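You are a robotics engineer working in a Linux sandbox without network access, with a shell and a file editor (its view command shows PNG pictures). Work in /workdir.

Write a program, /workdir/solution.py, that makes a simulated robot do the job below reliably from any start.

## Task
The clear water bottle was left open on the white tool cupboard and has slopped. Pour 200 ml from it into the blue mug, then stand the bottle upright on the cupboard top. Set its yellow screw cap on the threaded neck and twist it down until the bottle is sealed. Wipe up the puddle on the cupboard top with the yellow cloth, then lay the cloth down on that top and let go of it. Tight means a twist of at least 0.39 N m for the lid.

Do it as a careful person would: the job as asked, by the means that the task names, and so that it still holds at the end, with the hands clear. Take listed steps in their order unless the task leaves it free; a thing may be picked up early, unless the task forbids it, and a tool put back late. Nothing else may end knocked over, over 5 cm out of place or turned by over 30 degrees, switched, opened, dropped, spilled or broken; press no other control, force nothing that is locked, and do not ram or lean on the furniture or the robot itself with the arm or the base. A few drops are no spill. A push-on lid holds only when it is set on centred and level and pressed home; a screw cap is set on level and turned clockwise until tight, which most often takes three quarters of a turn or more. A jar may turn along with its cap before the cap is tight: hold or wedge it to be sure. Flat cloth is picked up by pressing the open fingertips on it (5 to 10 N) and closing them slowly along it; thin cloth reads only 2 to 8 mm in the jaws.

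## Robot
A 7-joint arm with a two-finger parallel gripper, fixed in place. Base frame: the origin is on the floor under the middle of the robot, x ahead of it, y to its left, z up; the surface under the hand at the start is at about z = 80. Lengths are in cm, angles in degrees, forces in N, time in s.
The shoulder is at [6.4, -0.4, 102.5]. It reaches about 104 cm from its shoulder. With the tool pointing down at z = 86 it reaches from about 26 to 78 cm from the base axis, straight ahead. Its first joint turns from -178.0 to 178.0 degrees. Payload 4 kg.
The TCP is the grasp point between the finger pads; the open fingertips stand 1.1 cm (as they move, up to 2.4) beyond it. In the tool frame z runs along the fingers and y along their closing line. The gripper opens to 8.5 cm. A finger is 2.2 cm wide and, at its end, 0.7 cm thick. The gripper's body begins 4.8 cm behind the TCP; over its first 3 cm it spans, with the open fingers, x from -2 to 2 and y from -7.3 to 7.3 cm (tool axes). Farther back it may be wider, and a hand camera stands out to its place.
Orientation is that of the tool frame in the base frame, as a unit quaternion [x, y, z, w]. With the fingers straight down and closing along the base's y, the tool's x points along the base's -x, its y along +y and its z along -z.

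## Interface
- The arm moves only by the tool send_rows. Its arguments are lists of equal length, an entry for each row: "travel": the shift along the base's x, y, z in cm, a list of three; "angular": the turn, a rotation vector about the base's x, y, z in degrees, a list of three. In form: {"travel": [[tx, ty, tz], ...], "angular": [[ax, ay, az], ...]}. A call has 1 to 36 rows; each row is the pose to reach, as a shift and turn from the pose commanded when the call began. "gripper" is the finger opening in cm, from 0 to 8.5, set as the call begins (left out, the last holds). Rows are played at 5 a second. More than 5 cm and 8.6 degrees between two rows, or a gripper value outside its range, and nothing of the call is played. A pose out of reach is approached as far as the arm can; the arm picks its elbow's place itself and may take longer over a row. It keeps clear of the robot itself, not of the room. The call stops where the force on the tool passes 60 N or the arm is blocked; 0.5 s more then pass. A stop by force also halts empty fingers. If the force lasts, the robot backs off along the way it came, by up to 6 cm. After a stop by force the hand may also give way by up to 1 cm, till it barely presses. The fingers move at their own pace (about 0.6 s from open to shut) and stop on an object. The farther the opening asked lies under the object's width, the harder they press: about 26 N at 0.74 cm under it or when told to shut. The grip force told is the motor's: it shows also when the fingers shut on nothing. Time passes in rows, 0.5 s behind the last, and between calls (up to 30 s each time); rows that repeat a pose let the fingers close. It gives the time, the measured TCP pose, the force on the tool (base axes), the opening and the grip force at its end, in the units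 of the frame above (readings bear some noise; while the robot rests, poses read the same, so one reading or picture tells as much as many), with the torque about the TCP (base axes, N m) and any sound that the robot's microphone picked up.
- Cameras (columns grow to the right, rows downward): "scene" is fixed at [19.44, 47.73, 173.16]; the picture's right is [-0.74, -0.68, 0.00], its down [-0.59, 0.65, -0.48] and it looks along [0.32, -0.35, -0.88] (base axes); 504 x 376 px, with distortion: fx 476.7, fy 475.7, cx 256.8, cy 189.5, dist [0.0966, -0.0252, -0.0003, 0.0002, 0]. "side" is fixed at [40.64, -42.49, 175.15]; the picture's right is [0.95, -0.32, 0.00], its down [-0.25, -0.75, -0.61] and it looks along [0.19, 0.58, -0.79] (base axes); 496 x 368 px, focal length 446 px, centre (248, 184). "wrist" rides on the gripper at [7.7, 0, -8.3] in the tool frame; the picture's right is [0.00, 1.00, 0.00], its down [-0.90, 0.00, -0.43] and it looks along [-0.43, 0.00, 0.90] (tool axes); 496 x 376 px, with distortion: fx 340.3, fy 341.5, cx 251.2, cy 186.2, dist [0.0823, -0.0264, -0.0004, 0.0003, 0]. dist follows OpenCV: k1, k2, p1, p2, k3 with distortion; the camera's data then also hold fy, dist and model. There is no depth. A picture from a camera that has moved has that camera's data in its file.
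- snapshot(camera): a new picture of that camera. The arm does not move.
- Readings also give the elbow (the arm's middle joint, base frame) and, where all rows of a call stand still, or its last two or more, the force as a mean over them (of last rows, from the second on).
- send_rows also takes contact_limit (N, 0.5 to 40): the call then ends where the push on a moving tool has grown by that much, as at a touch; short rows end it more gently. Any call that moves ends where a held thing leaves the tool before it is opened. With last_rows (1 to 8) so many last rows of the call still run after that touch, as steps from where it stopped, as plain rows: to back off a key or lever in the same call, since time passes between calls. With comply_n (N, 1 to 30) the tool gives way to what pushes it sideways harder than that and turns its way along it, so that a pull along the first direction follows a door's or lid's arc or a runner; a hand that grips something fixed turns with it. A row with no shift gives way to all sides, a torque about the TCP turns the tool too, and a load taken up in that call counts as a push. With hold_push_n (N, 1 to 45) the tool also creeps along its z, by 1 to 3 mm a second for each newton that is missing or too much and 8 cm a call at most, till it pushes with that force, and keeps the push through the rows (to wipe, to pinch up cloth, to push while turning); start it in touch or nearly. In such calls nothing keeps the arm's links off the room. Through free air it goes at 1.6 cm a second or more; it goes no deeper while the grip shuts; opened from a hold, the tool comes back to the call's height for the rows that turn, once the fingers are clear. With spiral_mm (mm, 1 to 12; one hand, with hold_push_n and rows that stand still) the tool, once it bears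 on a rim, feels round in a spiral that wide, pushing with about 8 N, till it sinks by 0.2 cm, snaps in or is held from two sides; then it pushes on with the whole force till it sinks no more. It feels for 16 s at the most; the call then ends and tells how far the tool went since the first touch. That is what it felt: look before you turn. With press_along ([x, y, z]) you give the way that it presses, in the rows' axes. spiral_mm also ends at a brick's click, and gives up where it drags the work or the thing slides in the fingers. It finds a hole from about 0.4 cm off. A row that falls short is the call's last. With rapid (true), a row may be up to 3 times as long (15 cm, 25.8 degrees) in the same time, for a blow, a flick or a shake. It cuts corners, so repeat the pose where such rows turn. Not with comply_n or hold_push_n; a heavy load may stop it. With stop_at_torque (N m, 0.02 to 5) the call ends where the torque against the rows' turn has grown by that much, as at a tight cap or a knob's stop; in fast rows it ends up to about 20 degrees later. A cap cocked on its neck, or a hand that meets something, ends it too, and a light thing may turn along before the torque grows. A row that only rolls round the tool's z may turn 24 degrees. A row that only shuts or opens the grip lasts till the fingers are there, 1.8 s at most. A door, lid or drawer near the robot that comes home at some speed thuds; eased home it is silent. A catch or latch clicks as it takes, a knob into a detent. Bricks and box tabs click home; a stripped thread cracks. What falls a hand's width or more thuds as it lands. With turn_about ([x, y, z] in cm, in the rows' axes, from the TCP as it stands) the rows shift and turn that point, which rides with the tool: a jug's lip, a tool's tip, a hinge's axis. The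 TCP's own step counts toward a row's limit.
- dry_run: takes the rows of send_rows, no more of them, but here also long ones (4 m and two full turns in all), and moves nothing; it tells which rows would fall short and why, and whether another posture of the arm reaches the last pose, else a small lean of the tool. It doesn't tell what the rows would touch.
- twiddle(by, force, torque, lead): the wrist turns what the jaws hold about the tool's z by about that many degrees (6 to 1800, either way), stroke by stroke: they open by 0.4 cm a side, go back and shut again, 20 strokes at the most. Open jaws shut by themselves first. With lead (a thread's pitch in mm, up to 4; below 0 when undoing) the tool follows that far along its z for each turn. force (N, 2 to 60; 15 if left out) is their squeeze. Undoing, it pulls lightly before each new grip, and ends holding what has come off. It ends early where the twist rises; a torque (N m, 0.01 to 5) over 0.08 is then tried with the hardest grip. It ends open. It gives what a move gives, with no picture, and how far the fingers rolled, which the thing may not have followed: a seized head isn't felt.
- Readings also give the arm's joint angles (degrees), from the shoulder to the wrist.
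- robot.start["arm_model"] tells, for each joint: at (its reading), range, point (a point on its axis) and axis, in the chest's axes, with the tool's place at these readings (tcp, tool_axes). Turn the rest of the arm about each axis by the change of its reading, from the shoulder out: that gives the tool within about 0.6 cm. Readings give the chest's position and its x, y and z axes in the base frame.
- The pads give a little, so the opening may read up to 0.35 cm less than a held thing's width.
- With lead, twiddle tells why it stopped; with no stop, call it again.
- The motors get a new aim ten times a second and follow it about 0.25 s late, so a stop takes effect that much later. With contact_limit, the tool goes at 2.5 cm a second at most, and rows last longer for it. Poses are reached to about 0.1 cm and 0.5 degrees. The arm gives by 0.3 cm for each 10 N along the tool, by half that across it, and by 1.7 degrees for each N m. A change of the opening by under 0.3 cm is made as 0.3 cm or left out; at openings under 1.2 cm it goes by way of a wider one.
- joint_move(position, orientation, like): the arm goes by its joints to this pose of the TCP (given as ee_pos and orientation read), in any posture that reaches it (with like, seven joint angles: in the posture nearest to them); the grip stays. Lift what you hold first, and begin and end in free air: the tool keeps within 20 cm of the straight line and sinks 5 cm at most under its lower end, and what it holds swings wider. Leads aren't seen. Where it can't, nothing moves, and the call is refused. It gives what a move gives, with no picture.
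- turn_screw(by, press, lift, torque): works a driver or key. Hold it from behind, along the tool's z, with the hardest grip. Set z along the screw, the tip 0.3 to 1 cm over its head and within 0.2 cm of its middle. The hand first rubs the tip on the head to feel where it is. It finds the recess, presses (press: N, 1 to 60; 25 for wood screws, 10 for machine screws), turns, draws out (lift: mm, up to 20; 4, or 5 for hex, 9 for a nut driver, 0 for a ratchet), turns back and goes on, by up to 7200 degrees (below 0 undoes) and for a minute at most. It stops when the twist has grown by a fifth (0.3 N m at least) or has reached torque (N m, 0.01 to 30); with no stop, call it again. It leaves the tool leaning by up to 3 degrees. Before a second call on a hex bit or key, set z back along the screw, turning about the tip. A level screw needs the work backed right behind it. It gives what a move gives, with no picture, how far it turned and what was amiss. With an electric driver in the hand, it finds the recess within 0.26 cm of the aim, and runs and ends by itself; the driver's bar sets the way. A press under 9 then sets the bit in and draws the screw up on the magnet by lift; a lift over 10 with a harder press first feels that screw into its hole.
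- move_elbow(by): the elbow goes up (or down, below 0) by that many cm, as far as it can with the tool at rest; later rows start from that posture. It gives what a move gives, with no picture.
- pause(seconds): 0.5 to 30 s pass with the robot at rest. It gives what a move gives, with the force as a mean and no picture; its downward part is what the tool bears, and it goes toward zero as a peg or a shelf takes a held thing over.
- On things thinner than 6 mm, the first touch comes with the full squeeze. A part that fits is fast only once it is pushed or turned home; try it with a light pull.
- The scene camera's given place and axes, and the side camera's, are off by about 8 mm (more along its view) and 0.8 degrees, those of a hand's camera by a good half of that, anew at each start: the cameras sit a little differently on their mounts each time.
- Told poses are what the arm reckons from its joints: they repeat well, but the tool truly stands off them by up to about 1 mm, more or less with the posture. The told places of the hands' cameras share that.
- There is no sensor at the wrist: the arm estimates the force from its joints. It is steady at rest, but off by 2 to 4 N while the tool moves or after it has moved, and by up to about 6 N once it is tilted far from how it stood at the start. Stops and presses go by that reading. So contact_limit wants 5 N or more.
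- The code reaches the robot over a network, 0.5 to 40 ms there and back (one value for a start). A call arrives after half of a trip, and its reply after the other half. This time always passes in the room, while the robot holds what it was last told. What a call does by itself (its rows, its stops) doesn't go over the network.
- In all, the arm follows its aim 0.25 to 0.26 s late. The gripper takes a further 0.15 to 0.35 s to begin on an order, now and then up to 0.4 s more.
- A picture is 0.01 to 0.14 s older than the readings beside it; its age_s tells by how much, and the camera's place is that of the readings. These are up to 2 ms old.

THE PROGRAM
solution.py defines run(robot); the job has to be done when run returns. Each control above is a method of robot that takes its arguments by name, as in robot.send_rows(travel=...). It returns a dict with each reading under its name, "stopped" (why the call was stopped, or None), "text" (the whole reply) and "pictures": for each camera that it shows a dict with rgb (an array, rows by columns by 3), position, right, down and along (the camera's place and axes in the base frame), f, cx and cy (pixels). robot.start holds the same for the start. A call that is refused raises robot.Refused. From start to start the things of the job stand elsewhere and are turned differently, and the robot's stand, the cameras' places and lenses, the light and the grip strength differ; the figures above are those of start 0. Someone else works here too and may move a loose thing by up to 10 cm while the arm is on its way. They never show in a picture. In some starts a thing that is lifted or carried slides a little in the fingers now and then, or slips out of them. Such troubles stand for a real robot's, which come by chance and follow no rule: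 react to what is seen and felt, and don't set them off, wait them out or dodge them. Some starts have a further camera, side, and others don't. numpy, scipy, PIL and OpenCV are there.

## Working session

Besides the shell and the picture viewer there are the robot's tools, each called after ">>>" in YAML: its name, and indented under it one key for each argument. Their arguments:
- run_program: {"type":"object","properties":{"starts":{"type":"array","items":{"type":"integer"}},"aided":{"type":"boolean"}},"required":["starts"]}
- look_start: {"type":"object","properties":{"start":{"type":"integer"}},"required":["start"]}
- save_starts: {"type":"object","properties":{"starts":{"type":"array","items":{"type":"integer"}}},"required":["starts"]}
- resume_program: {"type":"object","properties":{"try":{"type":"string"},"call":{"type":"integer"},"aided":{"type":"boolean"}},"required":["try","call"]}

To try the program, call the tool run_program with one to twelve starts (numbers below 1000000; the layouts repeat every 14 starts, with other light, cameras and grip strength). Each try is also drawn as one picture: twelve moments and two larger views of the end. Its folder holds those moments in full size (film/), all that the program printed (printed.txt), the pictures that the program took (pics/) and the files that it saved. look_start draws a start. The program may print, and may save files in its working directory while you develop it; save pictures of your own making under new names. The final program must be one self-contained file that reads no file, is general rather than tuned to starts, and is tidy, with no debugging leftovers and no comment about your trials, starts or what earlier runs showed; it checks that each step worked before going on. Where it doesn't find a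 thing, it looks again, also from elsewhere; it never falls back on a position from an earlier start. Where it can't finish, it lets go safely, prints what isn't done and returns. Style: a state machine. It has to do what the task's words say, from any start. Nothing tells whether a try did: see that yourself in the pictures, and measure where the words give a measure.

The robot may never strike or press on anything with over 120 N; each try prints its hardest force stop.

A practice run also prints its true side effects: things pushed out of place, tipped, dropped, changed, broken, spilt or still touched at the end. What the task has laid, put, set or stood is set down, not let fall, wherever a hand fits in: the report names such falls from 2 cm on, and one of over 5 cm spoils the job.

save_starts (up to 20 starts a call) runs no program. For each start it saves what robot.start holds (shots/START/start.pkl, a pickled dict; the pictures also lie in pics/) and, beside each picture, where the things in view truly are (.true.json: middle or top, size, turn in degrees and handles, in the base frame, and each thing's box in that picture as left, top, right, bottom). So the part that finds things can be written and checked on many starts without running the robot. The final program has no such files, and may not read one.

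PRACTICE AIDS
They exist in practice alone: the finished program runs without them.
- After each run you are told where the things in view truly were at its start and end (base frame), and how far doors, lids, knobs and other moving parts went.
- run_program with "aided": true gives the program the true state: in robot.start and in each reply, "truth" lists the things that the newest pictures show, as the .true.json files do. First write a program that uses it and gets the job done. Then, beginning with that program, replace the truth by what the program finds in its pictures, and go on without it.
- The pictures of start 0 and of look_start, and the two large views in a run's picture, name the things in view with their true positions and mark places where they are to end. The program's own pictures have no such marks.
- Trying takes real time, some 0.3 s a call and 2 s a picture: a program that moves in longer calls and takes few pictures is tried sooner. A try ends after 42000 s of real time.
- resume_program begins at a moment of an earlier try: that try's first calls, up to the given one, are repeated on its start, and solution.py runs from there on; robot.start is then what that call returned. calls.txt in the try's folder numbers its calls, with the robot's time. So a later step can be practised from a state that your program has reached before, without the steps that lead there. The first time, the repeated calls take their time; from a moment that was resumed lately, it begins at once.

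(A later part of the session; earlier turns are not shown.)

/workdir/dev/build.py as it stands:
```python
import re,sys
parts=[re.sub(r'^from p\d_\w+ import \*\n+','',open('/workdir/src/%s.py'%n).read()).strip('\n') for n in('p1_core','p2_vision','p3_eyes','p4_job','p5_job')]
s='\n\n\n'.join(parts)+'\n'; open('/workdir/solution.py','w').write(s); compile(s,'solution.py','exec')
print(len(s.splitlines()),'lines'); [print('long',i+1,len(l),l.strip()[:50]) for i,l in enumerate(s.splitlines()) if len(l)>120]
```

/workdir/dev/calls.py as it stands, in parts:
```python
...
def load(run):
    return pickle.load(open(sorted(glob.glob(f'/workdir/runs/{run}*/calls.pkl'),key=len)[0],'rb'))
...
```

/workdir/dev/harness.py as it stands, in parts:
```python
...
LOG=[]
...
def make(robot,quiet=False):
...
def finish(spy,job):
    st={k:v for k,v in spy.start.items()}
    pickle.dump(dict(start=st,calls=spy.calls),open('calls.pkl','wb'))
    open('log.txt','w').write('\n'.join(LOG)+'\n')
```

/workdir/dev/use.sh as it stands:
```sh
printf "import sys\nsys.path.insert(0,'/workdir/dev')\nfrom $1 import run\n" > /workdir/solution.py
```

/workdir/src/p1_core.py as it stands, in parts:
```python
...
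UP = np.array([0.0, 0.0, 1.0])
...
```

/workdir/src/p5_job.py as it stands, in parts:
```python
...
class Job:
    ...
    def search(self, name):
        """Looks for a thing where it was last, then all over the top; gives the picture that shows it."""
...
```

```bash
cd /workdir; cat src/p1_core.py
```

```text
"""Pour 200 ml into the mug, seal the bottle and wipe up the puddle.

The job is a state machine (class Job). Each state looks, plans, acts, checks
the outcome and names the next state. Lengths are in cm, angles in degrees.

The bottle is too light to resist the twist that seals it. So once the cap is
run down, the hand tilts the bottle by its cap and wedges its foot into the
corner between the wall and the parts cabinet for the last part of the turn.
"""
from collections import Counter, namedtuple
from contextlib import suppress
from functools import partial
from itertools import product
from operator import itemgetter

import cv2
import numpy as np
from scipy.ndimage import map_coordinates
from scipy.optimize import least_squares
from scipy.spatial.transform import Rotation

UP = np.array([0.0, 0.0, 1.0])
TOP = 80.0  # height of the cupboard top
LEAN_BACK = 16.0  # of the upper arm at most, because of the mast behind it

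# The furniture, from the middle of the top: u to the right, v to the wall, h up.
HALF_WIDTH, HALF_DEPTH, WALL = 40.0, 20.0, 21.1
CABINET_LEFT, CABINET_RIGHT, CABINET_FRONT, CABINET_HEIGHT = -5.0, 35.0, 3.25, 29.2

# The things of the job.
BOTTLE_HEIGHT, BOTTLE_RADIUS, FOOT_RADIUS, LIP_RADIUS = 21.3, 3.05, 2.5, 1.1
BORE_HEIGHTS = [0.3, 0.9, 13.8, 15.1, 17.0, 18.6, 19.2, BOTTLE_HEIGHT]
BORE_RADII = [2.55, 3.03, 3.03, 2.55, 1.83, 1.23, 1.12, 1.1]  # of the bottle's inside at those heights
RING_HEIGHT, RING_RADIUS = 19.6, 1.55  # of the yellow ring round its neck
GRASP_HEIGHT = 10.5  # of the TCP on the bottle
CAP_HEIGHT, CAP_RADIUS = 1.3, 1.6
CAP_SEAT = 20.4  # height of the cap's lower edge once it is screwed down
MUG_HEIGHT, MUG_RADIUS, MUG_BORE, MUG_FLOOR = 9.5, 3.85, 3.3, 0.4
TAPE_HEIGHT, TAPE_RADIUS = 2.5, 5.6

TARGET_ML = 200.0
USUAL_FILL = 370.0, 30.0  # ml in an opened bottle, and the doubt of that
TIGHT_NM = 0.39


class Stuck(Exception):
    """The job cannot go on."""


# ------------------------------------------------------------------ geometry

def unit(vector):
    return np.asarray(vector, float) / np.linalg.norm(vector)


def rotation(axis, degrees):
    """Rotation matrix about an axis; a stack of them for several angles."""
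    return Rotation.from_rotvec(np.multiply.outer(np.radians(degrees), unit(axis))).as_matrix()


def turn_between(first, second):
    """Rotation vector, in degrees, that takes one set of axes to another."""
    return Rotation.from_matrix(second @ first.T).as_rotvec(degrees=True)


def direction(heading, pitch=0.0):
    """Unit vector with a heading about the vertical and a pitch below level."""
    heading, pitch = np.radians([heading, pitch])
    return np.array([np.cos(heading) * np.cos(pitch), np.sin(heading) * np.cos(pitch), -np.sin(pitch)])


def heading_of(vector):
    return np.degrees(np.arctan2(vector[1], vector[0]))


def pointing(heading, pitch):
    """Axes with z along that direction and x, the camera's side, on top."""
    x, z = direction(heading, pitch - 90), direction(heading, pitch)
    return np.column_stack([x, np.cross(z, x), z])


def at_height(point, height):
    """The point above or below this one at a height over the cupboard top."""
    return np.array([point[0], point[1], TOP + height])


def apart(first, second):
    """Level distance between two points."""
    return np.hypot(first[0] - second[0], first[1] - second[1])


def circle(centre, radius, count=48):
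    angle = np.linspace(0, 2 * np.pi, count, endpoint=False)
    return centre + radius * np.column_stack([np.cos(angle), np.sin(angle), 0 * angle])


def cylinder(foot, radius, high, low=0.0):
    """Points on both rims of an upright cylinder."""
    return np.vstack([circle(at_height(foot, height), radius) for height in (low, high)])


def area_of(outline):
    return cv2.contourArea(outline[:, :2].astype(np.float32))


def middle_of(outline):
    moments = cv2.moments(outline[:, :2].astype(np.float32))
    return np.array([moments["m10"] / moments["m00"], moments["m01"] / moments["m00"], TOP])


class Pose(namedtuple("Pose", "p R")):
    """A place and a set of axes in the base frame."""

    def moved(self, shift):
        return Pose(self.p + shift, self.R)

    def turned(self, axis, degrees, about):
        turn = rotation(axis, degrees)
        return Pose(about + turn @ (self.p - about), turn @ self.R)

    def backed(self, distance):
        """The pose drawn back along the level part of its z."""
        return self.moved(-distance * direction(heading_of(self.R[:, 2])))

    def raised_to(self, height):
        return Pose(at_height(self.p, height), self.R)

    @property
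    def height(self):
        return self.p[2] - TOP

    def to_base(self, points):
        return np.asarray(points, float) @ self.R.T + self.p

    def to_local(self, points):
        return (np.asarray(points, float) - self.p) @ self.R


def through(poses, step=3.0, turn_step=7.5):
    """Rows that lead from the first pose through the others in bounded steps."""
    rows = []
    for start, goal in zip(poses, poses[1:]):
        shift, turn = goal.p - start.p, turn_between(start.R, goal.R)
        count = int(np.ceil(max(np.linalg.norm(shift) / step, np.linalg.norm(turn) / turn_step, 1)))
        parts = np.arange(1, count + 1) / count
        turns = Rotation.from_rotvec(np.outer(parts, turn), degrees=True).as_matrix()
        rows += [Pose(start.p + part * shift, each @ start.R) for part, each in zip(parts, turns)]
    return rows


def dense(poses):
    return [poses[0], *through(poses)]


def arc(pose, axis, degrees, about, step=7.5):
    """Rows that turn a pose about an axis through a point."""
    count = int(np.ceil(abs(degrees) / step))
    return [pose.turned(axis, degrees * i / count, about) for i in range(1, count + 1)]


# ------------------------------------------------------- the arm and the room

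class Kinematics:
    """The arm's joints, both ways; the inverse keeps the elbow up."""

    def __init__(self, start):
        model = start["arm_model"]
        chest = Pose(np.array(start["chest position"]), np.array(start["chest axes"]).T)
        self.limits = np.array(model["range"])
        self.at = np.array(model["at"])
        self.points = chest.to_base(model["point"])
        self.axes = np.array(model["axis"]) @ chest.R.T
        self.tool = Pose(chest.to_base(model["tcp"]), chest.R @ np.array(model["tool_axes"]).T)
        (tcp,), (self.straight,), (points,) = self.forward(np.zeros((1, 7)))
        self.shoulder = np.array([*points[0, :2], points[1, 2]])
        self.upper, self.fore, self.hand = np.diff([points[1, 2], points[3, 2], points[5, 2], tcp[2]])

    def forward(self, joints):
        """TCP, tool axes and the joints' places for each row of joint angles."""
        axes, shift, points = np.eye(3), np.zeros((len(joints), 3)), []
        for point, axis, change in zip(self.points, self.axes, (joints - self.at).T):
            points.append(axes @ point + shift)
            axes = axes @ rotation(axis, change)
            shift = points[-1] - axes @ point
        return axes @ self.tool.p + shift, axes @ self.tool.R, np.stack(points, 1)

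    def pose(self, joints):
        (tcp,), (axes,), _ = self.forward(joints[None])
        return Pose(tcp, axes)

    def inverse(self, path, bend):
        """Joint angles along a path, with the wrist bent one way (1) or the other (-1)."""
        axes = np.array([pose.R for pose in path])
        x, y, z = (np.array([pose.p for pose in path]) - self.hand * axes[:, :, 2] - self.shoulder).T
        out, swing = np.hypot(x, y), np.arctan2(y, x)
        cosine = (out * out + z * z - self.upper ** 2 - self.fore ** 2) / (2 * self.upper * self.fore)
        elbow = np.arccos(np.clip(cosine, -1, 1))
        lift = np.arctan2(out, z) - np.arctan2(self.fore * np.sin(elbow), self.upper + self.fore * np.cos(elbow))
        forearm = Rotation.from_euler("ZY", np.column_stack([swing, lift + elbow])).as_matrix()
        wrist = forearm.transpose(0, 2, 1) @ axes @ self.straight.T
        twist = np.unwrap(-np.arctan2(bend * wrist[:, 1, 2], bend * wrist[:, 0, 2]))
        roll = np.unwrap(-np.arctan2(bend * wrist[:, 2, 1], -bend * wrist[:, 2, 0]))
        flex = bend * np.arccos(np.clip(wrist[:, 2, 2], -1, 1))
        return np.degrees(np.column_stack([swing, lift, 0 * swing, elbow, twist, flex, roll]))


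def fingertip(opening):
    """How far the fingertips stand beyond the TCP."""
    return np.interp(opening, [0, 3.2, 5.2, 6.5, 8.5], [2.4, 2.3, 2.05, 1.75, 1.1])


def hand_balls(opening):
    """Balls (x, y, z, radius in the tool frame) round the fingers, and round the rest of the hand."""
    half, tip = opening / 2, fingertip(opening)
    fingers = [(x, side * (half + 0.35), tip - 0.4, 0.45) for x in (-0.7, 0.7) for side in (-1, 1)]
    fingers += [(0, side * (half + 0.7), tip - 3.3, 1.2) for side in (-1, 1)]
    body = [(0, side * (3.3 + 0.45 * half), -6.0, 2.1) for side in (-1, 1)]
    body += [(0, 0, z, 4.4) for z in (-9.5, -14, -19, -25, -31)]
    body += [(8.4, 0, -10.2, 2.9), (5.5, 2.2, -19, 3.2), (5.5, -2.2, -19, 3.2)]
    return np.array(fingers), np.array(body)


class Room:
    """Where the cupboard stands and where the things on it were last seen."""

    def __init__(self):
        self.frame = None
        self.places = {}  # name -> middle of the thing's foot
        self.handle = None  # heading of the mug's handle
        self.outlines = {}  # name -> polygon on the top, for the cloth and the puddle

    @property
    def ahead(self):
        """Heading towards the wall."""
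        return heading_of(self.frame.R[:, 1])

    def point(self, u, v, h=0.0):
        return self.frame.to_base([u, v, h])

    def place_of(self, name):
        """Where a thing was last seen, or None."""
        return middle_of(self.outlines[name]) if name in self.outlines else self.places.get(name)

    def on_top(self, point, margin=0.0):
        u, v, _ = self.frame.to_local(point)
        return min(HALF_WIDTH - abs(u), HALF_DEPTH - abs(v)) > margin

    def cylinders(self):
        """The standing things as (name, foot, radius, height)."""
        sizes = dict(bottle=[(BOTTLE_RADIUS, 15.0), (1.9, BOTTLE_HEIGHT + 0.5)], cap=[(CAP_RADIUS, CAP_HEIGHT)],
                     mug=[(MUG_RADIUS, MUG_HEIGHT)], tape=[(TAPE_RADIUS, TAPE_HEIGHT)])
        found = [(name, foot, *size) for name, foot in self.places.items() for size in sizes[name]]
        if "mug" in self.places and self.handle is not None:
            found += [("mug", self.places["mug"] + out * direction(self.handle), 1.3, height)
                      for out, height in ((4.8, 8.7), (6.6, 7.8))]
        return found

    def distance(self, points, skip=()):
        """Distance from each point to the nearest obstacle that is not skipped."""
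        local = self.frame.to_local(points)
        nearest = WALL - local[..., 1]
        boxes = [("top", (-HALF_WIDTH, -HALF_DEPTH - 2, -TOP), (HALF_WIDTH, WALL, 0)),
                 ("cabinet", (CABINET_LEFT, CABINET_FRONT, 0), (CABINET_RIGHT, WALL, CABINET_HEIGHT)),
                 ("handles", (CABINET_LEFT + 2, CABINET_FRONT - 1.6, 4), (CABINET_RIGHT, WALL, CABINET_HEIGHT - 3)),
                 ("brackets", (CABINET_LEFT + 3, WALL - 9, 0), (CABINET_RIGHT, WALL, CABINET_HEIGHT + 9)),
                 ("peg rail", (-58, WALL - 10, 60.5), (-5, WALL, 70))]
        for name, low, high in boxes:
            if name not in skip:
                beyond = np.maximum(np.maximum(low - local, local - high), 0)
                nearest = np.minimum(nearest, np.linalg.norm(beyond, axis=-1))
        for name, foot, radius, height in self.cylinders():
            if name not in skip:
                offset = points - foot
                out = np.maximum(np.linalg.norm(offset[..., :2], axis=-1) - radius, 0)
                nearest = np.minimum(nearest, np.hypot(out, np.maximum(offset[..., 2] - height, 0)))
        return nearest

    def gap_to(self, name, point):
        """Level distance from a point to the cloth or the puddle; below 0 over it."""
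        return -cv2.pointPolygonTest(self.outlines[name][:, :2].astype(np.float32), (point[0], point[1]), True)

    def free_radius(self, point, skip=()):
        """Radius of the bare, dry patch of the top round a point."""
        u, v, _ = self.frame.to_local(point)
        gaps = [HALF_WIDTH - abs(u), HALF_DEPTH - abs(v), self.distance(at_height(point, 1.0), ("top", *skip))]
        return min(gaps + [self.gap_to(name, point) for name in self.outlines if name not in skip])

    def bottle_may_lean(self):
        """Whether the bottle's neck is where it would be with one side of the foot on the cloth."""
        return -1.0 < self.gap_to("cloth", self.places["bottle"]) < 4.7

    def in_sight(self, eye, target):
        """Whether the furniture leaves the line between two points free."""
        line = eye + np.outer(np.linspace(0, 0.93, 40), target - eye)
        return self.distance(line, ("top", "brackets", *self.places)).min() > 0


Plan = namedtuple("Plan", "cost joints path detail")


class Planner:
    """Rates paths of the tool by their room to the obstacles and to the joints' limits."""

    def __init__(self, kinematics, room):
        self.kinematics, self.room = kinematics, room

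    def clearances(self, joints, opening, skip=(), load=None):
        """Least distance to the room of the fingers with their load, and of the rest."""
        tcp, axes, points = self.kinematics.forward(joints)

        def gap(balls, ignored):
            centres = tcp[:, None] + balls[:, :3] @ axes.transpose(0, 2, 1)
            return (self.room.distance(centres, ignored) - balls[:, 3]).min()

        fingers, body = hand_balls(opening)
        if load is not None:
            fingers = np.vstack([fingers, load])
        forearm = np.stack([points[:, 5] + part * (points[:, 3] - points[:, 5]) for part in (0.3, 0.6, 1)], 1)
        rest = min(gap(body, skip), self.room.distance(forearm).min() - 5.3)
        return gap(fingers, ("top", *skip)), rest

    def rate(self, path, opening, skip=(), load=None, bends=(1, -1), penalty=0.0, detail=None):
        """The path as a Plan with its better wrist bend, or None if it cannot be driven."""
        plans = []
        for bend in bends:
            joints = self.kinematics.inverse(path, bend)
            low, high = self.kinematics.limits.T
            spare = np.minimum(joints - low, high - joints).min(0)
            slack = [*((spare - [5, 5, 5, 5, 15, 5, 15]) / [20, 15, 20, 15, 40, 15, 40]),
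                     (joints[:, 1].min() + LEAN_BACK) / 8, (joints[:, 3].min() - 18) / 20,
                     (np.abs(joints[:, 5]).min() - 10) / 20]
            if min(slack) > 0:
                fingers, rest = self.clearances(joints, opening, skip, load)
                slack += [fingers / 1.5, (rest - 0.3) / 2.5]
            if min(slack) > 0:
                shortfall = np.maximum(1 - np.array(slack), 0)
                cost = (shortfall ** 2).sum() + (shortfall[-2:] ** 4).sum() * 3 + np.abs(joints[0, 4]) / 900
                plans.append(Plan(cost + penalty, joints[0], path, detail))
        return best(plans)

    def joint_route(self, start, goal, opening):
        """Postures between which the joints can run straight, with the arm drawn in where needed."""
        def drawn_in(joints, lift, elbow):
            return np.array([joints[0], lift, 0, elbow, *joints[4:]])

        def room_on(route):
            joints = np.vstack([np.linspace(a, b, 25) for a, b in zip(route, route[1:])])
            lowest = self.kinematics.forward(joints)[0][:, 2].min() - TOP
            return min(*self.clearances(joints, opening), lowest - 3.0)

        routes = [[start, goal]]
        for arm in product((-10, 0, 10, 20, 30, 40), (70, 85, 100, 115, 130)):
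            routes += [[start, drawn_in(start + part * (goal - start), *arm), goal] for part in (0.3, 0.5, 0.7)]
            routes += [[start, drawn_in(start, *arm), drawn_in(goal, *arm), goal]]
        routes.sort(key=lambda route: np.abs(np.diff(route, axis=0)[:, :4]).sum() + 10 * len(route))
        wanted = min(3.0, 0.8 * room_on([start, start]), 0.8 * room_on([goal, goal]))
        route = next((route for route in routes if room_on(route) >= wanted), None) or max(routes, key=room_on)
        if room_on(route) < min(wanted, 0.5) - 0.3:
            raise Stuck("the arm finds no free way")
        return [each for a, b in zip(route, route[1:]) for each in self._legs(a, b)]

    def _legs(self, start, goal):
        """Splits a joint move until the tool keeps near its straight line in each part."""
        tcp = self.kinematics.forward(np.linspace(start, goal, 15))[0]
        bulge = np.linalg.norm(tcp - np.linspace(tcp[0], tcp[-1], 15), axis=1).max()
        if bulge < 12 and tcp[:, 2].min() > min(tcp[0, 2], tcp[-1, 2]) - 2.5:
            return [goal]
        middle = (start + goal) / 2
        return self._legs(start, middle) + self._legs(middle, goal)


def best(plans):
    return min((plan for plan in plans if plan), key=lambda plan: plan.cost, default=None)


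class Arm:
    """The robot's controls in terms of poses, and its latest readings."""

    def __init__(self, robot):
        self.robot = robot
        self._note(robot.start)

    def _note(self, reply):
        self.pose = Pose(np.array(reply["ee_pos"], float), Rotation.from_quat(reply["orientation"]).as_matrix())
        self.joints = np.array(reply["joint angles"], float)
        self.force = np.array(reply.get("mean force", reply["force"]), float)
        self.torque = np.array(reply["wrist_torque"], float)
        self.width, self.squeeze = reply["grip_width"], reply["grasp_force"]
        self.time, self.stopped = reply["time"], reply["stopped"]

    @property
    def bend(self):
        return 1 if self.joints[5] >= 0 else -1

    def play(self, path, **options):
        """Plays the poses as rows; False if the robot stopped on the way."""
        rows = through([self.pose, *path], 4.0, 8.0)
        calls = int(np.ceil(len(rows) / 36))
        for index in np.array_split(np.arange(len(rows)), calls):
            self._note(self.robot.send_rows(
                travel=[(rows[i].p - self.pose.p).tolist() for i in index],
                angular=[turn_between(self.pose.R, rows[i].R).tolist() for i in index], **options))
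            if self.stopped:
                return False
        return True

    def move(self, *goals, step=2.5, **options):
        """Goes straight through the poses; False if the robot stopped on the way."""
        return self.play(through([self.pose, *goals], step), **options)

    def settle_at(self, goal, within=0.12):
        """Takes out what is left between the tool and a pose nearby."""
        if np.linalg.norm(goal.p - self.pose.p) > within:
            self.play([goal, goal])

    def touch(self, shift, limit=6.0, step=0.25):
        """Goes by that shift at most; True if it met something."""
        return not self.move(self.pose.moved(shift), step=step, contact_limit=limit)

    def press(self, newtons, along, path=None, rows=6, **options):
        """Pushes that hard along a direction, standing still or following a path."""
        return self.play(path or [self.pose] * rows, hold_push_n=newtons, press_along=along.tolist(), **options)

    def grip(self, opening, rows=4):
        self.play([self.pose] * rows, gripper=opening)

    def rest(self, seconds=0.5):
        self._note(self.robot.pause(seconds=seconds))

    def swing(self, pose, joints):
        """Goes to a pose by the joints, in the posture given."""
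        self._note(self.robot.joint_move(position=pose.p.tolist(), like=joints.tolist(),
                                         orientation=Rotation.from_matrix(pose.R).as_quat().tolist()))
        if not self.stopped and np.linalg.norm(pose.p - self.pose.p) > 0.3:
            self.rest()
        return not self.stopped
```

```bash
cd /workdir; for f in runs/*/log.txt; do n=$(grep -c '^take_cap' $f); [ $n -gt 0 ] && echo -n "$(dirname $f | cut -c6-) $n/$(grep -c '^put_cap_back' $f)/$(grep -c '^regrip_cap' $f)/$(grep -c '^save_bottle' $f)/$(grep -c '^take_cloth' $f); "; done; echo; grep -H 'left the tool' runs/*/log.txt | cut -c1-120; cat dev/replay.py; cat > dev/stage_cap.py <<'E'
from harness import *
def run(robot):
    spy,job=make(robot)
    pb=job.put_cap_back
    def stop(): 
        return None
    stop.__name__='put_cap_back'
    job.put_cap_back=stop
    try: job.run()
    finally:
        finish(spy,job); print(' / '.join(l.split(' #')[0] for l in LOG if not l.startswith(' ')))
E
sh dev/use.sh stage_cap
```

```text
030_start0 8/8/0/0/0; 032_start0 1/0/0/0/1; 033_start0 1/0/0/0/0; 038_start0 1/0/0/0/0; 038_start3 1/0/0/0/0; 039_start0 1/0/0/0/1; 039_start2 1/0/1/0/1; 039_start3 1/0/0/0/1; 039_start6 1/0/0/0/1; 042_start11 2/1/0/0/1; 042_start20 7/6/0/0/0; 042_start22 1/0/0/0/1; 042_start26 1/0/0/0/1; 042_start31 1/0/0/0/1; 042_start9 6/5/0/0/0; 049_start20 1/0/0/1/1; 049_start4 1/0/0/1/1; 049_start5 1/0/0/0/1; 049_start9 1/0/0/0/1; 050_start5 1/0/0/0/0; 051_start5 1/0/0/0/0; 052_start43 1/0/0/0/2; 052_start44 1/0/0/0/1; 052_start49 1/0/0/0/1; 052_start50 1/0/0/0/1; 052_start52 1/0/0/0/1; 052_start55 1/0/0/0/1; 
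runs/033_start0/log.txt:   ! 141 send_rows stopped in row 9: the held thing left the tool; the commanded pose is now the
runs/033_start0/log.txt:   ! 143 send_rows stopped in row 5: the held thing left the tool; the commanded pose is now the
runs/042_start20/log.txt:   ! 197 send_rows stopped in row 5: the held thing left the tool; the commanded pose is now th
"""replays the recorded replies of a run to the present program"""
import sys,pickle; sys.path[:0]=['/workdir/src','/workdir/dev']
from harness import *
class End(BaseException): pass
class Replay:
    class Refused(Exception): pass
    def __init__(s,run,upto=9999):
        d=pickle.load(open(f'/workdir/runs/{run}/calls.pkl','rb')); s.start=d['start']; s.calls=d['calls'][:upto]; s.i=0
    def __getattr__(s,name):
        def f(**k):
            if s.i>=len(s.calls) or s.calls[s.i]['call']!=name: raise End(name,k)
            c=dict(s.calls[s.i]); s.i+=1
            if 'refused' in c: raise s.Refused(c['refused'])
            if name=='snapshot': c['pictures']={k['camera']:c['pic']}
            c['truth']=list(c['truth'].values())
            return c
        return f
def replay(run,upto=9999):
    spy,job=make(Replay(run,upto))
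    try: job.run(); return job,None
    except End as e: return job,e.args
```

>>> run_program:
  starts: [1034]
  aided: true

```text
start 1034: the program ran to its end; ended at 423 s after 238 calls; force stops 0; side effects: none; picture: runs/054_start1034/film.png
truly, at the start (base frame, cm): water bottle middle [66.9, 33.7, 90.6], turned -79.0 degrees; mug middle [51.1, 48.4, 84.7], turned 36.0 degrees; tool cupboard top top [68.3, 14.6, 80.0], turned -45.0 degrees; microfibre cloth middle [46.0, 26.5, 80.3], its own corners [[62.4, 26.3, 80.5], [46.9, 42.5, 80.3], [30.5, 26.9, 80.4], [46.0, 10.7, 80.3]], 100% lying open
truly, at the end (base frame, cm): water bottle middle [66.2, 32.8, 90.6], turned -180.0 degrees; mug middle [51.1, 48.4, 84.7], turned 36.0 degrees; tool cupboard top top [68.3, 14.6, 80.0], turned -45.0 degrees; microfibre cloth middle [44.1, 25.3, 82.0], its own corners [[47.6, 24.7, 80.2], [38.7, 27.5, 80.3], [35.0, 29.6, 80.3], [46.0, 20.0, 80.2]], 30% lying open; top left parts cabinet drawer middle [76.1, 21.7, 103.4], slid to 0.0 (shut 0.0, open 12.5); middle left parts cabinet drawer middle [76.1, 21.7, 93.7], slid to 0.0 (shut 0.0, open 12.5); lid middle [66.2, 32.8, 101.0], turned 19.0 degrees; top second parts cabinet drawer middle [82.9, 14.8, 103.4], slid to 0.0 (shut 0.0, open 12.5); middle second parts cabinet drawer middle [82.9, 14.8, 93.7], slid to 0.0 (shut 0.0, open 12.5); nut middle [75.2, 19.2, 81.6], turned -110.0 degrees; bottom left parts cabinet drawer middle [76.1, 21.7, 84.0], slid to 0.0 (shut 0.0, open 12.5); masking tape middle [76.4, -8.5, 81.2], turned 135.0 degrees; bottom second parts cabinet drawer middle [82.9, 14.8, 84.0], slid to 0.0 (shut 0.0, open 12.5); washer middle [82.1, 12.3, 81.3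], turned -110.0 degrees; top third parts cabinet drawer middle [89.8, 8.0, 103.4], slid to 0.0 (shut 0.0, open 12.5); middle third parts cabinet drawer middle [89.8, 8.0, 93.7], slid to 0.0 (shut 0.0, open 12.5)
truly, parts that move: top left parts cabinet drawer slides from 0 (shut) to 125 (open) mm: 0 at the start, 0 to 0 on the way, 0 at the end; middle left parts cabinet drawer slides from 0 (shut) to 125 (open) mm: 0 at the start, 0 to 0 on the way, 0 at the end; top second parts cabinet drawer slides from 0 (shut) to 125 (open) mm: 0 at the start, 0 to 0 on the way, 0 at the end; middle second parts cabinet drawer slides from 0 (shut) to 125 (open) mm: 0 at the start, 0 to 0 on the way, 0 at the end; bottom left parts cabinet drawer slides from 0 (shut) to 125 (open) mm: 0 at the start, 0 to 0 on the way, 0 at the end; top third parts cabinet drawer slides from 0 (shut) to 125 (open) mm: 0 at the start, 0 to 0 on the way, 0 at the end; bottom second parts cabinet drawer slides from 0 (shut) to 125 (open) mm: 0 at the start, 0 to 0 on the way, 0 at the end; middle third parts cabinet drawer slides from 0 (shut) to 125 (open) mm: 0 at the start, 0 to 0 on the way, 0 at the end
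The mug holds 212 ml.
The cap took a twist of 0.63 N m.
The job is done.
survey / take_bottle / save_bottle / take_bottle / pour / stand_bottle / check_mug / take_bottle / pour / stand_bottle / check_mug / take_cap / set_cap / cap_is_on / thread_cap / tighten_cap / twist_in_corner / check_puddle / take_cloth / wipe / lay_cloth / check_top
```

```bash
cd /workdir; python3 dev/build.py; cut -c1-200 runs/054_start1034/log.txt; for s in 1022 1025 1028 1033 1024; do echo $s; awk '{printf "%s:%s:%s ", $1,$2,substr($4,1,4)}' runs/053_start$s/calls.txt | tr ' ' '\n' | grep paus | tr '\n' ' '; echo; done; cat dev/t_meter.py dev/t_flow6.py
```

```text
1839 lines
survey #1-8 t=17 cpu=3 | cap 0.26 mug 0.40 bottle 0.20 tape 0.30
take_bottle #9-15 t=32 cpu=0 | cap 0.27 mug 0.35 tape 0.29 tilt 0 grip 12.0 inhand [-1.45  0.05  0.39]
save_bottle #16-21 t=39 cpu=0 | cap 0.27 mug 0.35 tape 0.29 bottle 0.24 tilt 0 grip 12.0
take_bottle #22-30 t=48 cpu=0 | cap 0.27 mug 0.36 tape 0.30 tilt 0 grip 10.5 inhand [ 0.18 -0.01 -0.01]
   flow poured 174 fill 402
pour #31-49 t=72 cpu=1 | cap 0.27 mug 0.36 tape 0.30 ML 174 left 228 inhand [-0.12 -0.01  0.08]
stand_bottle #50-57 t=83 cpu=0 | cap 0.27 mug 0.36 tape 0.30 bottle 0.18 tilt 0 grip 10.5
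check_mug #58-64 t=92 cpu=1 | cap 0.25 mug 0.33 tape 0.25 bottle 0.19 ML 187 left 228
take_bottle #65-75 t=110 cpu=0 | cap 0.25 mug 0.33 tape 0.26 tilt 0 grip 10.5 inhand [ 0.09 -0.01  0.05]
   flow poured 16 fill 214
pour #76-97 t=135 cpu=1 | cap 0.25 mug 0.33 tape 0.26 ML 203 left 198 inhand [-0.06 -0.    0.02]
stand_bottle #98-103 t=144 cpu=0 | cap 0.25 mug 0.33 tape 0.26 bottle 0.25 tilt 0 grip 10.5
check_mug #104-108 t=154 cpu=1 | cap 0.24 mug 0.33 tape 0.24 bottle 0.25 ML 212 left 198
take_cap #109-116 t=175 cpu=0 | mug 0.32 tape 0.21 bottle 0.23
set_cap #117-133 t=200 cpu=0 | mug 0.31 tape 0.20 bottle 0.16 REL -98.0 lid z 101.3
cap_is_on #134-136 t=203 cpu=0 | mug 0.31 tape 0.20 bottle 0.18 tilt 0 grip 10.5
thread_cap #137-168 t=261 cpu=1 | mug 0.31 tape 0.20 bottle 0.19 REL 146.0 lid z 101.0
tighten_cap #169-175 t=276 cpu=1 | mug 0.31 tape 0.19 bottle 4.64 REL 146.0 lid z 101.1
   twist 0.63 squeeze 32
twist_in_corner #176-194 t=318 cpu=0 | mug 0.31 tape 0.19 bottle 0.11 REL 161.0 lid z 101.0
check_puddle #195-197 t=326 cpu=0 | mug 0.31 tape 0.16 bottle 0.11
take_cloth #198-212 t=366 cpu=1 | mug 0.31 tape 0.16 bottle 0.11
wipe #213-229 t=408 cpu=1 | mug 0.31 tape 0.16 bottle 0.11
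lay_cloth #230-233 t=415 cpu=0 | mug 0.31 tape 0.16 bottle 0.11
check_top #234-238 t=423 cpu=1 | mug 0.31 tape 0.16 bottle 0.10 REL 161.0 lid z 101.0
1022
27:42.3:paus 28:43.4:paus 29:44.4:paus 30:45.4:paus 32:47.4:paus 33:48.5:paus 74:104.0:paus 75:105.0:paus 76:106.1:paus 77:107.1:paus 79:108.9:paus 80:109.9:paus 
1025
34:54.0:paus 35:55.0:paus 36:56.0:paus 37:57.0:paus 39:59.6:paus 40:60.6:paus 74:102.3:paus 75:103.4:paus 76:104.4:paus 77:105.5:paus 79:107.2:paus 80:108.2:paus 81:109.3:paus 82:110.3:paus 84:112.1:paus 85:113.1:paus 
1028
34:52.1:paus 35:53.1:paus 36:54.1:paus 37:55.1:paus 39:57.0:paus 40:58.0:paus 41:59.1:paus 42:60.1:paus 44:62.0:paus 45:63.0:paus 105:152.5:paus 106:153.5:paus 107:154.5:paus 108:155.5:paus 110:157.3:paus 
1033
66:86.8:paus 67:87.9:paus 68:88.9:paus 69:89.9:paus 71:91.9:paus 72:92.9:paus 73:93.9:paus 74:94.9:paus 76:96.9:paus 77:97.9:paus 
1024
38:59.6:paus 39:60.6:paus 40:61.7:paus 41:62.7:paus 43:64.9:paus 44:65.9:paus 45:67.0:paus 97:138.8:paus 98:139.8:paus 99:140.8:paus 100:141.9:paus 102:143.7:paus 103:144.7:paus 
import sys; sys.path[:0]=['/workdir/dev','/workdir/src']
import p5_job as J; from p5_job import *
rng=np.random.default_rng(1); heads=np.linspace(0,8,161)
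HELD=np.array([bottle_volume(BOTTLE_HEIGHT*np.cos(np.radians(t))-1.1*np.sin(np.radians(t))+heads,t) for t in range(121)])
class FakeArm:
    width=5.7
    def __init__(s,fill):
        K,n=30*rng.uniform(.8,1.2),rng.uniform(1.8,2.5); sc=rng.normal(1,.02)
        s.tab=np.array([np.interp(np.arange(500),sc*h,K*heads**n) for h in HELD]); s.left=s.fill=fill; s.time=0; s.n=0; s.off=0; s.flowing=0; s.peak=0
    def set(s,t): s.tilt=t; s.pose=Pose(np.zeros(3),rotation([1,0,0],t))
    def run(s,sec,f):
        n=int(sec/.05)+1
        for m in (np.arange(n)+.5)*sec/n:
            q=map_coordinates(s.tab,[[f(m)+s.skew],[s.left]],order=1,mode='nearest')[0]; s.left-=q*sec/n; s.flowing+=(q>.5)*sec/n; s.peak=max(s.peak,q)
        s.time+=sec
    def play(s,poses):
        T=[s.tilt]+[np.degrees(np.arccos(p.R[2,2])) for p in poses]; T[-1]+=rng.normal(0,.2); s.n+=1; s.skew+=rng.normal(0,.2)
        s.run(rng.uniform(.02,.15),lambda m:s.tilt); s.run(len(poses)*.2+.5,lambda m:np.interp(m,.25+.2*np.arange(len(T)),T)); s.set(T[-1]); s.off=rng.normal(0,1); s.jump=rng.normal(0,.3)*(rng.random()<.06)
    def rest(s):
        s.n+=1; s.run(.55,lambda m:s.tilt); s.force=[0,0,s.off+s.jump-s.left*.00981+rng.normal(0,.013)]; s.jump=0; s.run(.5,lambda m:s.tilt)
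class O: pass
for O.WEIGHINGS,O.FIRST_ML in eval(sys.argv[1]):
    E=[];E2=[]
    for i in range(60):
        j=O(); j.arm=a=FakeArm(rng.uniform(325,415)); j.in_mug=0; fill=USUAL_FILL
        for k in range(3):
            fl=Flow(*fill); a.skew=rng.normal(0,.7); a.set(fl.safe_tilt); a.n=a.flowing=0
            Job.meter_out(j,fl,lambda t:Pose(np.zeros(3),rotation([1,0,0],t)),fl.safe_tilt); j.in_mug=a.fill-a.left; fill=fl.remaining,15
            (E2 if k else E).append((j.in_mug,a.n,a.flowing))
            if j.in_mug>193: break
    for e in (E,E2): e=np.array(e); print(O.WEIGHINGS,O.FIRST_ML,len(e),'mean',e.mean(0).round(1),'sd',e.std(0).round(1),'range',e[:,0].min().round(),e[:,0].max().round())
"""global fit of the flow model to weighings and mug readings"""
import sys,pickle; sys.path[:0]=['/workdir/dev','/workdir/src']
from p5_job import *; from calls import load
from scipy.optimize import minimize
np.set_printoptions(precision=1,suppress=True,linewidth=200)
ML={'031_start0':199.5,'031_start1':194.5,'031_start2':183.5,'032_start0':194,'034_start0':106,'034_start1':57,'034_start2':121.5,'035_start4':202,'035_start5':198,'038_start0':209.5,'038_start3':207.5,'039_start0':219.5,'039_start3':192.5,'039_start2':133.5,'039_start6':203.5}
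R=lambda c:Rotation.from_quat(c['orientation']).as_matrix()
def record(run):
    cs=[c for c in load(run)['calls'] if c['call'] in('send_rows','pause')]
    g=[k for k,c in enumerate(cs) if c['args'].get('gripper')==5.3][0]
    up=R(cs[g]).T@UP; T=lambda R_:np.degrees(np.arccos(np.clip((R_@up)[2],-1,1))); rec=[]
    i=[k for k in range(g,len(cs)) if T(R(cs[k]))>55][0]
    for k in range(i+1,len(cs)):
        a,c=cs[k-1],cs[k]
        if c['call']=='pause': rec.append((c['time']-a['time'],[T(R(c))],c['mean force'][2],np.linalg.norm(np.subtract(c['ee_pos'],a['ee_pos'])),T(R(c))-T(R(a))))
        else:
            t=np.array([T(R(a))]+[T(Rotation.from_rotvec(v,degrees=True).as_matrix()@R(a)) for v in c['args']['angular']])
            if t[-1]<20: break
            end=T(R(cs[k+1])) if cs[k+1]['call']=='pause' else T(R(c))
            rec.append((c['time']-a['time'],t+np.linspace(0,end-t[-1],len(t)),None,0,0))
    return rec
try: recs=pickle.load(open('/tmp/recs.pkl','rb'))
except Exception: recs={}
recs={r:recs.get(r) or record(r) for r in ML}; pickle.dump(recs,open('/tmp/recs.pkl','wb'))
heads=np.linspace(0,8,161)
HELD=np.array([bottle_volume(BOTTLE_HEIGHT*np.cos(np.radians(t))-1.1*np.sin(np.radians(t))+heads,t) for t in range(121)])
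FILL,SKEW=np.array(list(product(np.arange(290,420,3.),np.arange(-2,2.1,.4)))).T
def table(K,n,top,sc): return np.array([np.interp(np.arange(500),sc*h,np.minimum(K*heads**n,top)) for h in HELD])
def sim(rec,tab,lag,mid,ml,gain=1,show=False,sd=1.6):
    left=FILL.copy(); res=[]; last=None
    def drain(left,sec,f):
        n=int(sec/0.1)+1
        for m in (np.arange(n)+.5)*sec/n: left=left-sec/n*map_coordinates(tab,[f(m)+SKEW,left],order=1,mode='nearest')
        return left
    obs=[]
    for dt,T,F,dp,da in rec:
        if F is None:
            end=dt-0.5+lag; n=len(T)-1; left=drain(left,dt,lambda m:np.interp(m,end+.2*np.arange(-n,1),T)); last=None
        else:
            left=drain(left,dt-mid,lambda m:T[0]); x=gain*F/0.00981+left
            if last is not None: res.append(x-last[0]); obs.append((F-last[1])/.00981)
            last=x,F; left=drain(left,mid,lambda m:T[0])
    res=np.array(res); mis=(5*np.log1p((res/sd)**2/4)).sum(0)+(SKEW/0.7)**2+((FILL-355)/30)**2; P=FILL-left
    w=np.exp((mis.min()-mis)/2); m=np.average(P,weights=w); s=np.sqrt(np.average((P-m)**2,weights=w)); mis=mis+((P-ml)/2.5)**2
    if show: print('   err %.0f sd %.0f fill %.0f'%(m-ml,s,FILL[mis.argmin()]),'obs',np.round(obs).astype(int).tolist(),'res',np.round(res[:,mis.argmin()]).astype(int).tolist())
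    return -2*np.log(np.exp((mis.min()-mis)/2).sum())+mis.min(),m-ml
def cost(x,show=0):
    tab=table(x[0]*10,x[1],x[2]*100,x[3]); o=np.array([sim(r,tab,x[4],x[5],m,x[6],show>1) for r,m in zip(recs.values(),ML.values())]).T
    if show: print(np.round(x,3).tolist(),'%.1f'%o[0].sum(),o[1],'sd %.1f'%o[1].std(),flush=True)
    return o[0].sum()
if __name__=='__main__':
  x0=np.array([2.86,2.5,.5,1,.25,.5,1]); cost(x0,2)
  for free in ([0,1,2,3,5],[0,1,2,3,4,5,6]):
    def full(y): x=x0.copy(); x[free]=y; return x
    f=minimize(lambda y:cost(full(y)),x0[free],method='Nelder-Mead',options=dict(maxfev=260,initial_simplex=np.vstack([x0[free],x0[free]+np.diag(np.array([.3,.2,.08,.04,.08,.1,.04])[free])])))
    cost(full(f.x),1)
  cost(full(f.x),2)
```

```bash
cd /workdir; cat dev/calls.py; cat > dev/t_top.py <<'E'
import sys,pickle,glob,re,os; sys.path[:0]=['/workdir/dev','/workdir/src']
from p5_job import *; from calls import load
R=lambda c:Rotation.from_quat(c['orientation']).as_matrix()
def pours(run):
    """per pour: list of (time, tilt at end, force or None, commanded tilts), and ml before/after"""
    cs=load(run)['calls']; log=open(f'/workdir/runs/{run}/log.txt').read().splitlines()
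    out=[]; before=0; pend=None
    for l in log:
        m=re.match(r'(\w+) #(\d+)-(\d+)',l)
        if not m: continue
        a,b=int(m[2]),int(m[3])
        if m[1]=='pour':
            g=[c for c in cs[:a] if c['args'].get('gripper')==5.3][-1]; up=R(g).T@UP
            T=lambda R_:float(np.degrees(np.arccos(np.clip((R_@up)[2],-1,1))))
            seq=[c for c in cs[a-2:b] if c['call'] in('send_rows','pause')]; rec=[]
            for p,c in zip(seq,seq[1:]):
                if c['call']=='pause': rec.append((c['time'],T(R(c)),c['mean force'][2],None))
                else: rec.append((c['time'],T(R(c)),None,[T(R(p))]+[T(Rotation.from_rotvec(v,degrees=True).as_matrix()@R(p)) for v in c['args']['angular']],c['force'][2]))
            if any(r[2] is not None for r in rec): pend=(rec,float(re.search(r'ML (\d+)',l)[1])-before)
        if m[1]=='check_mug' and pend:
            ml=float(re.search(r'ML (\d+)',l)[1]); out.append((pend[0],before,ml,pend[1])); before=ml; pend=None
    return out
if __name__=='__main__':
  D={}
  for f in sorted(glob.glob('/workdir/runs/*/log.txt')):
    run=f.split('/')[-2]
    if int(run[:3])<42 or not os.path.exists(f.replace('log.txt','calls.pkl')): continue
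    try: P=pours(run)
    except Exception as e: print(run,e); continue
    D[run]=P
    for rec,b,a,est in P:
        s=''; t0=None; f0=None
        for r in rec:
            if r[2] is None:
                if r[1]>55: s+=' |%.1f'%r[1]; f0=None
            else:
                if f0 is None: f0=r[2]; s+='(%.1f)'%r[1]
                else: s+=' %.0f'%((r[2]-f0)/.00981)
        print(run[4:],'%d->%d true %d est %d:'%(b,a,a-b,est),s)
  pickle.dump(D,open('/tmp/pours.pkl','wb'))
E
python3 dev/t_top.py
```

```text
"""calls.py run from to : prints the calls"""
import sys,pickle,glob,numpy as np
from scipy.spatial.transform import Rotation as Ro
np.set_printoptions(precision=2,suppress=True,linewidth=220)
def load(run):
    return pickle.load(open(sorted(glob.glob(f'/workdir/runs/{run}*/calls.pkl'),key=len)[0],'rb'))
if __name__=='__main__':
  d=load(sys.argv[1]); a,b=int(sys.argv[2]),int(sys.argv[3])
  for c in d['calls'][a-1:b]:
    k=c['args']; o={x:(round(v,1) if isinstance(v,float) else v) for x,v in k.items() if x not in('travel','angular','position','orientation','like','press_along')}
    s='%d %s %s r%d %s'%(c['n'],c['state'][:8],c['call'][:5],len(k.get('travel',[])),' '.join('%s=%s'%(x[:4],v) for x,v in o.items()))
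    if 'ee_pos' in c and c['call']!='snapshot':
        s+=' t%.1f p%s F%s T%s w%.2f g%.0f'%(c['time'],np.array(c['ee_pos']),np.array(c.get('mean force',c['force'])),np.array(c['wrist_torque']),c['grip_width'],c['grasp_force'])
        if c['stopped']: s+=' STOP '+c['stopped'][:30]
    print(s)
start11 0->180 true 180 est 182:  |64.2 |82.6(82.4) 1 1 1 |87.5(87.5) 18 30 36 |93.7(93.7) 30 |63.0
start11 180->196 true 16 est 18:  |83.9 |90.2(90.2) 0 -1 -4 |92.7(92.8) 4 9 |62.8
start20 0->214 true 214 est 180:  |64.0 |82.6(82.4) 9 13 21 |90.5(90.5) 40 |60.7
start22 0->177 true 177 est 180:  |63.6 |81.8(82.3) 4 8 5 |86.3(86.2) 17 28 37 |91.6(91.5) 27 |61.8
start22 177->200 true 23 est 20:  |83.0 |90.2(90.1) 1 4 3 |91.4(91.4) 7 |61.5
start26 0->174 true 174 est 180:  |63.8 |82.3(82.2) 19 31 38 |87.8(87.8) 28 |58.0
start26 174->210 true 36 est 23:  |81.0 |87.7(87.6) -18 -14 -13 |88.5(88.5) 5 |59.1
start31 0->173 true 173 est 181:  |63.6 |82.3(82.2) -1 3 6 |87.1(87.1) 15 28 33 |92.5(92.5) 28 46 |62.4
start31 173->199 true 26 est 24:  |82.6 |90.6(90.6) 1 3 2 |92.2(92.4) 4 7 7 |93.0(93.0) 2 |63.5
start9 0->187 true 187 est 180:  |63.6 |82.4(82.3) 5 6 6 |86.9(86.9) 23 38 46 |91.6(91.5) 23 |61.5
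start9 187->199 true 12 est 11:  |83.0 |89.0(89.0) 1 0 1 |91.1(91.1) |60.9
start20 0->179 true 179 est 173:  |63.4 |82.3(82.3) 17 27 32 |88.7(88.6) 34 |58.6
start20 179->192 true 13 est 18:  |81.1 |87.7(87.6) 6 9 |57.9
start20 192->196 true 4 est 7:  |81.8 |87.2(87.0) 4 |57.1
start4 0->186 true 186 est 171:  |63.8 |82.5(82.7) 8 14 17 |90.2(90.2) 32 53 |60.3
start4 186->190 true 4 est 12:  |81.7 |88.2(88.1) 3 4 5 |88.9(88.9) |59.1
start4 190->201 true 11 est 8:  |83.0 |88.4(88.4) -1 -1 -1 |90.4(90.5) |60.4
start5 0->172 true 172 est 171:  |64.2 |82.4(82.4) 7 12 14 |90.7(90.6) 37 59 |61.2
start5 172->190 true 18 est 24:  |81.6 |89.4(89.3) 6 8 10 |89.9(89.9) |60.5
start5 190->198 true 8 est 10:  |83.1 |89.1(89.0) 2 3 2 |90.3(90.3) 3 |60.8
start9 0->171 true 171 est 174:  |64.2 |82.4(82.1) -2 0 -2 |87.0(87.0) 24 42 48 |90.8(90.8) 23 |60.8
start9 171->193 true 22 est 26:  |82.9 |89.5(89.3) 7 8 9 |90.8 |60.6
start9 193->199 true 6 est 6:  |83.8 |89.4(89.4) -1 -1 0 |91.0(91.0) 2 |61.3
start5 0->172 true 172 est 171:  |64.2 |82.4(82.4) 7 12 14 |90.7(90.6) 37 59 |61.2
start5 172->190 true 18 est 24:  |81.6 |89.4(89.3) 6 8 10 |89.9(89.9) |60.5
start5 190->198 true 8 est 10:  |83.1 |89.1(89.0) 2 3 2 |90.3(90.3) 3 |60.8
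start5 0->172 true 172 est 171:  |64.2 |82.4(82.4) 7 12 14 |90.7(90.6) 37 59 |61.2
start5 172->190 true 18 est 24:  |81.6 |89.4(89.3) 6 8 10 |89.9(89.9) |60.5
start5 190->198 true 8 est 10:  |83.1 |89.1(89.0) 2 3 2 |90.3(90.3) 3 |60.8
start43 0->179 true 179 est 175:  |63.9 |82.8(82.5) 1 1 0 |87.7(87.7) 20 34 41 |92.4(92.4) 24 41 |62.3
start43 179->208 true 29 est 21:  |83.9 |90.6(90.6) 1 1 0 |92.8(92.8) 3 5 8 |94.2 |64.0
start44 0->170 true 170 est 176:  |63.9 |82.8(82.6) 3 5 9 |86.7(86.7) 10 17 25 |93.2(93.1) 33 |63.6
start44 170->197 true 27 est 30:  |82.8 |91.0(91.0) 1 4 2 |93.2(93.0) 3 8 11 14 13 14 |94.1 |64.5
start49 0->152 true 152 est 174:  |63.5 |82.1(82.0) 13 16 15 |90.1(90.1) 39 |60.3
start49 152->194 true 42 est 46:  |82.0 |90.4(90.3) 8 14 18 |91.4(91.4) |61.6
start50 0->185 true 185 est 175:  |63.8 |82.6(82.6) 14 21 28 |89.4(89.4) 33 54 |59.4
start50 185->200 true 15 est 15:  |82.3 |88.1(87.9) 3 5 4 |89.0(89.0) |59.3
start52 0->170 true 170 est 175:  |64.2 |82.3(82.2) 5 9 11 |91.1(91.1) 42 |61.1
start52 170->202 true 32 est 30:  |83.1 |90.2(90.2) 4 7 8 |91.7(91.6) |61.7
start55 0->182 true 182 est 175:  |63.6 |82.1(81.9) 1 2 1 |86.6(86.8) 17 28 34 |92.5(92.6) 27 |62.3
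start55 182->190 true 8 est 19:  |83.6 |90.3(90.2) 4 4 5 |91.7(91.6) |61.6
start55 190->208 true 18 est 10:  |85.0 |90.6(90.4) 1 2 2 |91.7(91.6) 0 0 0 |93.5(93.5) |63.4
start1034 0->187 true 187 est 174:  |63.7 |82.5(82.4) 14 24 32 |88.5(88.4) 27 42 53 |58.6
start1034 187->212 true 25 est 16:  |79.4 |85.8(85.8) -21 -20 -21 |87.5(87.5) 0 0 0 |89.0(89.0) 9 |58.8
```

```bash
cd /workdir; cat > dev/t_skew.py <<'E'
import sys; sys.path[:0]=['/workdir/dev','/workdir/src']
from t_top import *
np.set_printoptions(precision=2,suppress=True,linewidth=200)
for run,a,b in [('054_start1034',33,49),('054_start1034',78,97)]:
    cs=load(run)['calls']; g=[c for c in cs[:a] if c['args'].get('gripper')==5.3][-1]; up=R(g).T@UP
    for c in cs[a:b]:
        if c['call']=='snapshot': continue
        t=c['truth']['water bottle']
        print(c['n'],c['call'],len(c['args'].get('travel',[])),'%.1f'%c['time'],'tilt %.2f'%np.degrees(np.arccos((R(c)@up)[2])),t.get('tilt'),np.array(t['centre']),'F',np.array(c.get('mean force',c['force'])),'T',np.array(c['wrist_torque']),c['grip_width'],c['grasp_force'])
print(cs[50]['truth']['water bottle'],cs[50]['truth']['mug'])
E
python3 dev/t_skew.py
```

```text
37 send_rows 5 56.2 tilt 82.49 83 [57.9 39.5 91.6] F [ 1.5  0.4 -4.4] T [-0.13 -0.05 -0.16] 5.8 17.2
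38 pause 0 57.2 tilt 82.44 83 [57.9 39.5 91.6] F [ 0.73 -0.09 -4.06] T [-0.24  0.05 -0.1 ] 5.8 17.0
39 pause 0 58.2 tilt 82.50 83 [57.9 39.5 91.6] F [ 0.7  -0.17 -3.92] T [-0.24  0.06 -0.09] 5.8 16.4
40 pause 0 59.2 tilt 82.50 83 [57.9 39.5 91.6] F [ 0.71 -0.17 -3.82] T [-0.24  0.06 -0.12] 5.8 17.0
41 pause 0 60.2 tilt 82.50 83 [57.9 39.5 91.6] F [ 0.72 -0.18 -3.75] T [-0.25  0.06 -0.12] 5.8 17.7
42 send_rows 2 61.1 tilt 88.52 89 [57.8 39.3 92.1] F [ 0.3  1.5 -4.7] T [-0.27 -0.28 -0.22] 5.8 17.2
43 pause 0 62.1 tilt 88.37 89 [57.8 39.3 92.2] F [ 0.21  1.37 -4.25] T [-0.27 -0.24 -0.21] 5.8 17.0
44 pause 0 63.1 tilt 88.37 89 [57.8 39.3 92.2] F [ 0.19  1.32 -3.99] T [-0.28 -0.25 -0.23] 5.76 17.3
45 pause 0 64.2 tilt 88.37 89 [57.8 39.3 92.2] F [ 0.18  1.31 -3.84] T [-0.27 -0.26 -0.21] 5.76 16.3
46 pause 0 65.2 tilt 88.37 89 [57.8 39.3 92.2] F [ 0.18  1.32 -3.73] T [-0.28 -0.26 -0.2 ] 5.76 16.6
47 send_rows 9 67.5 tilt 58.64 59 [57.7 39.5 91.2] F [ 0.5  1.9 -3.7] T [-0.15 -0.35 -0.34] 5.76 16.8
48 send_rows 18 71.6 tilt 0.40 0 [58.5 38.8 92.2] F [ 0.   2.1 -4.2] T [-0.01 -0.3  -0.4 ] 5.76 16.3
82 send_rows 2 117.4 tilt 85.79 86 [57.9 39.5 91.9] F [-0.6  0.2 -4.4] T [-0.07 -0.2  -0.23] 5.72 14.3
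83 pause 0 118.4 tilt 85.77 86 [57.9 39.5 92. ] F [-0.57  0.89 -4.67] T [ 0.01 -0.3  -0.39] 5.72 15.1
84 pause 0 119.4 tilt 85.77 86 [57.9 39.5 92. ] F [-0.58  1.22 -4.88] T [ 0.02 -0.3  -0.37] 5.72 14.6
85 pause 0 120.4 tilt 85.77 86 [57.9 39.5 92. ] F [-0.57  1.19 -4.87] T [ 0.02 -0.3  -0.38] 5.72 14.5
86 pause 0 121.4 tilt 85.77 86 [57.9 39.5 92. ] F [-0.58  1.21 -4.88] T [ 0.02 -0.29 -0.39] 5.72 14.2
87 send_rows 1 122.1 tilt 87.45 88 [57.9 39.5 92. ] F [-0.4  2.5 -4.8] T [ 0.04 -0.38 -0.43] 5.72 14.1
88 pause 0 123.1 tilt 87.45 88 [57.9 39.5 92.1] F [-0.5   2.36 -4.73] T [ 0.04 -0.37 -0.43] 5.72 14.4
89 pause 0 124.1 tilt 87.45 88 [57.9 39.5 92.1] F [-0.49  2.35 -4.73] T [ 0.03 -0.36 -0.43] 5.72 14.2
90 pause 0 125.1 tilt 87.45 88 [57.9 39.5 92.1] F [-0.49  2.36 -4.73] T [ 0.03 -0.37 -0.45] 5.72 14.5
91 pause 0 126.2 tilt 87.45 88 [57.9 39.5 92.1] F [-0.49  2.35 -4.73] T [ 0.04 -0.38 -0.43] 5.72 14.4
92 send_rows 1 126.9 tilt 89.04 90 [57.9 39.5 92.2] F [-0.1  0.3 -2.9] T [-0.15 -0.29 -0.12] 5.72 14.2
93 pause 0 127.9 tilt 89.04 90 [57.9 39.5 92.2] F [-0.48  0.63 -3.15] T [-0.14 -0.35 -0.22] 5.72 14.3
94 pause 0 128.9 tilt 89.04 90 [57.9 39.5 92.2] F [-0.47  0.62 -3.06] T [-0.16 -0.31 -0.21] 5.72 14.1
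95 send_rows 6 130.6 tilt 58.85 59 [57.8 39.6 91.3] F [ 0.6  1.1 -4. ] T [ 0.04 -0.43 -0.36] 5.72 14.5
96 send_rows 18 134.7 tilt 0.15 1 [58.6 38.7 92.2] F [-0.3  1.1 -3.1] T [-0.18 -0.14 -0.37] 5.68 14.5
{'name': 'water bottle', 'centre': [62.7, 33.1, 92.1], 'size': [6.4, 6.4, 21.3], 'yaw': -38.0, 'tilt': 0, 'foot_top_z': [81.4, 102.8]} {'name': 'mug', 'centre': [51.1, 48.4, 84.7], 'size': [11.6, 7.8, 9.5], 'yaw': 36.0, 'tilt': 0, 'foot_top_z': [80.0, 89.5], 'handles': [[55.4, 51.6, 85.5]]}
```

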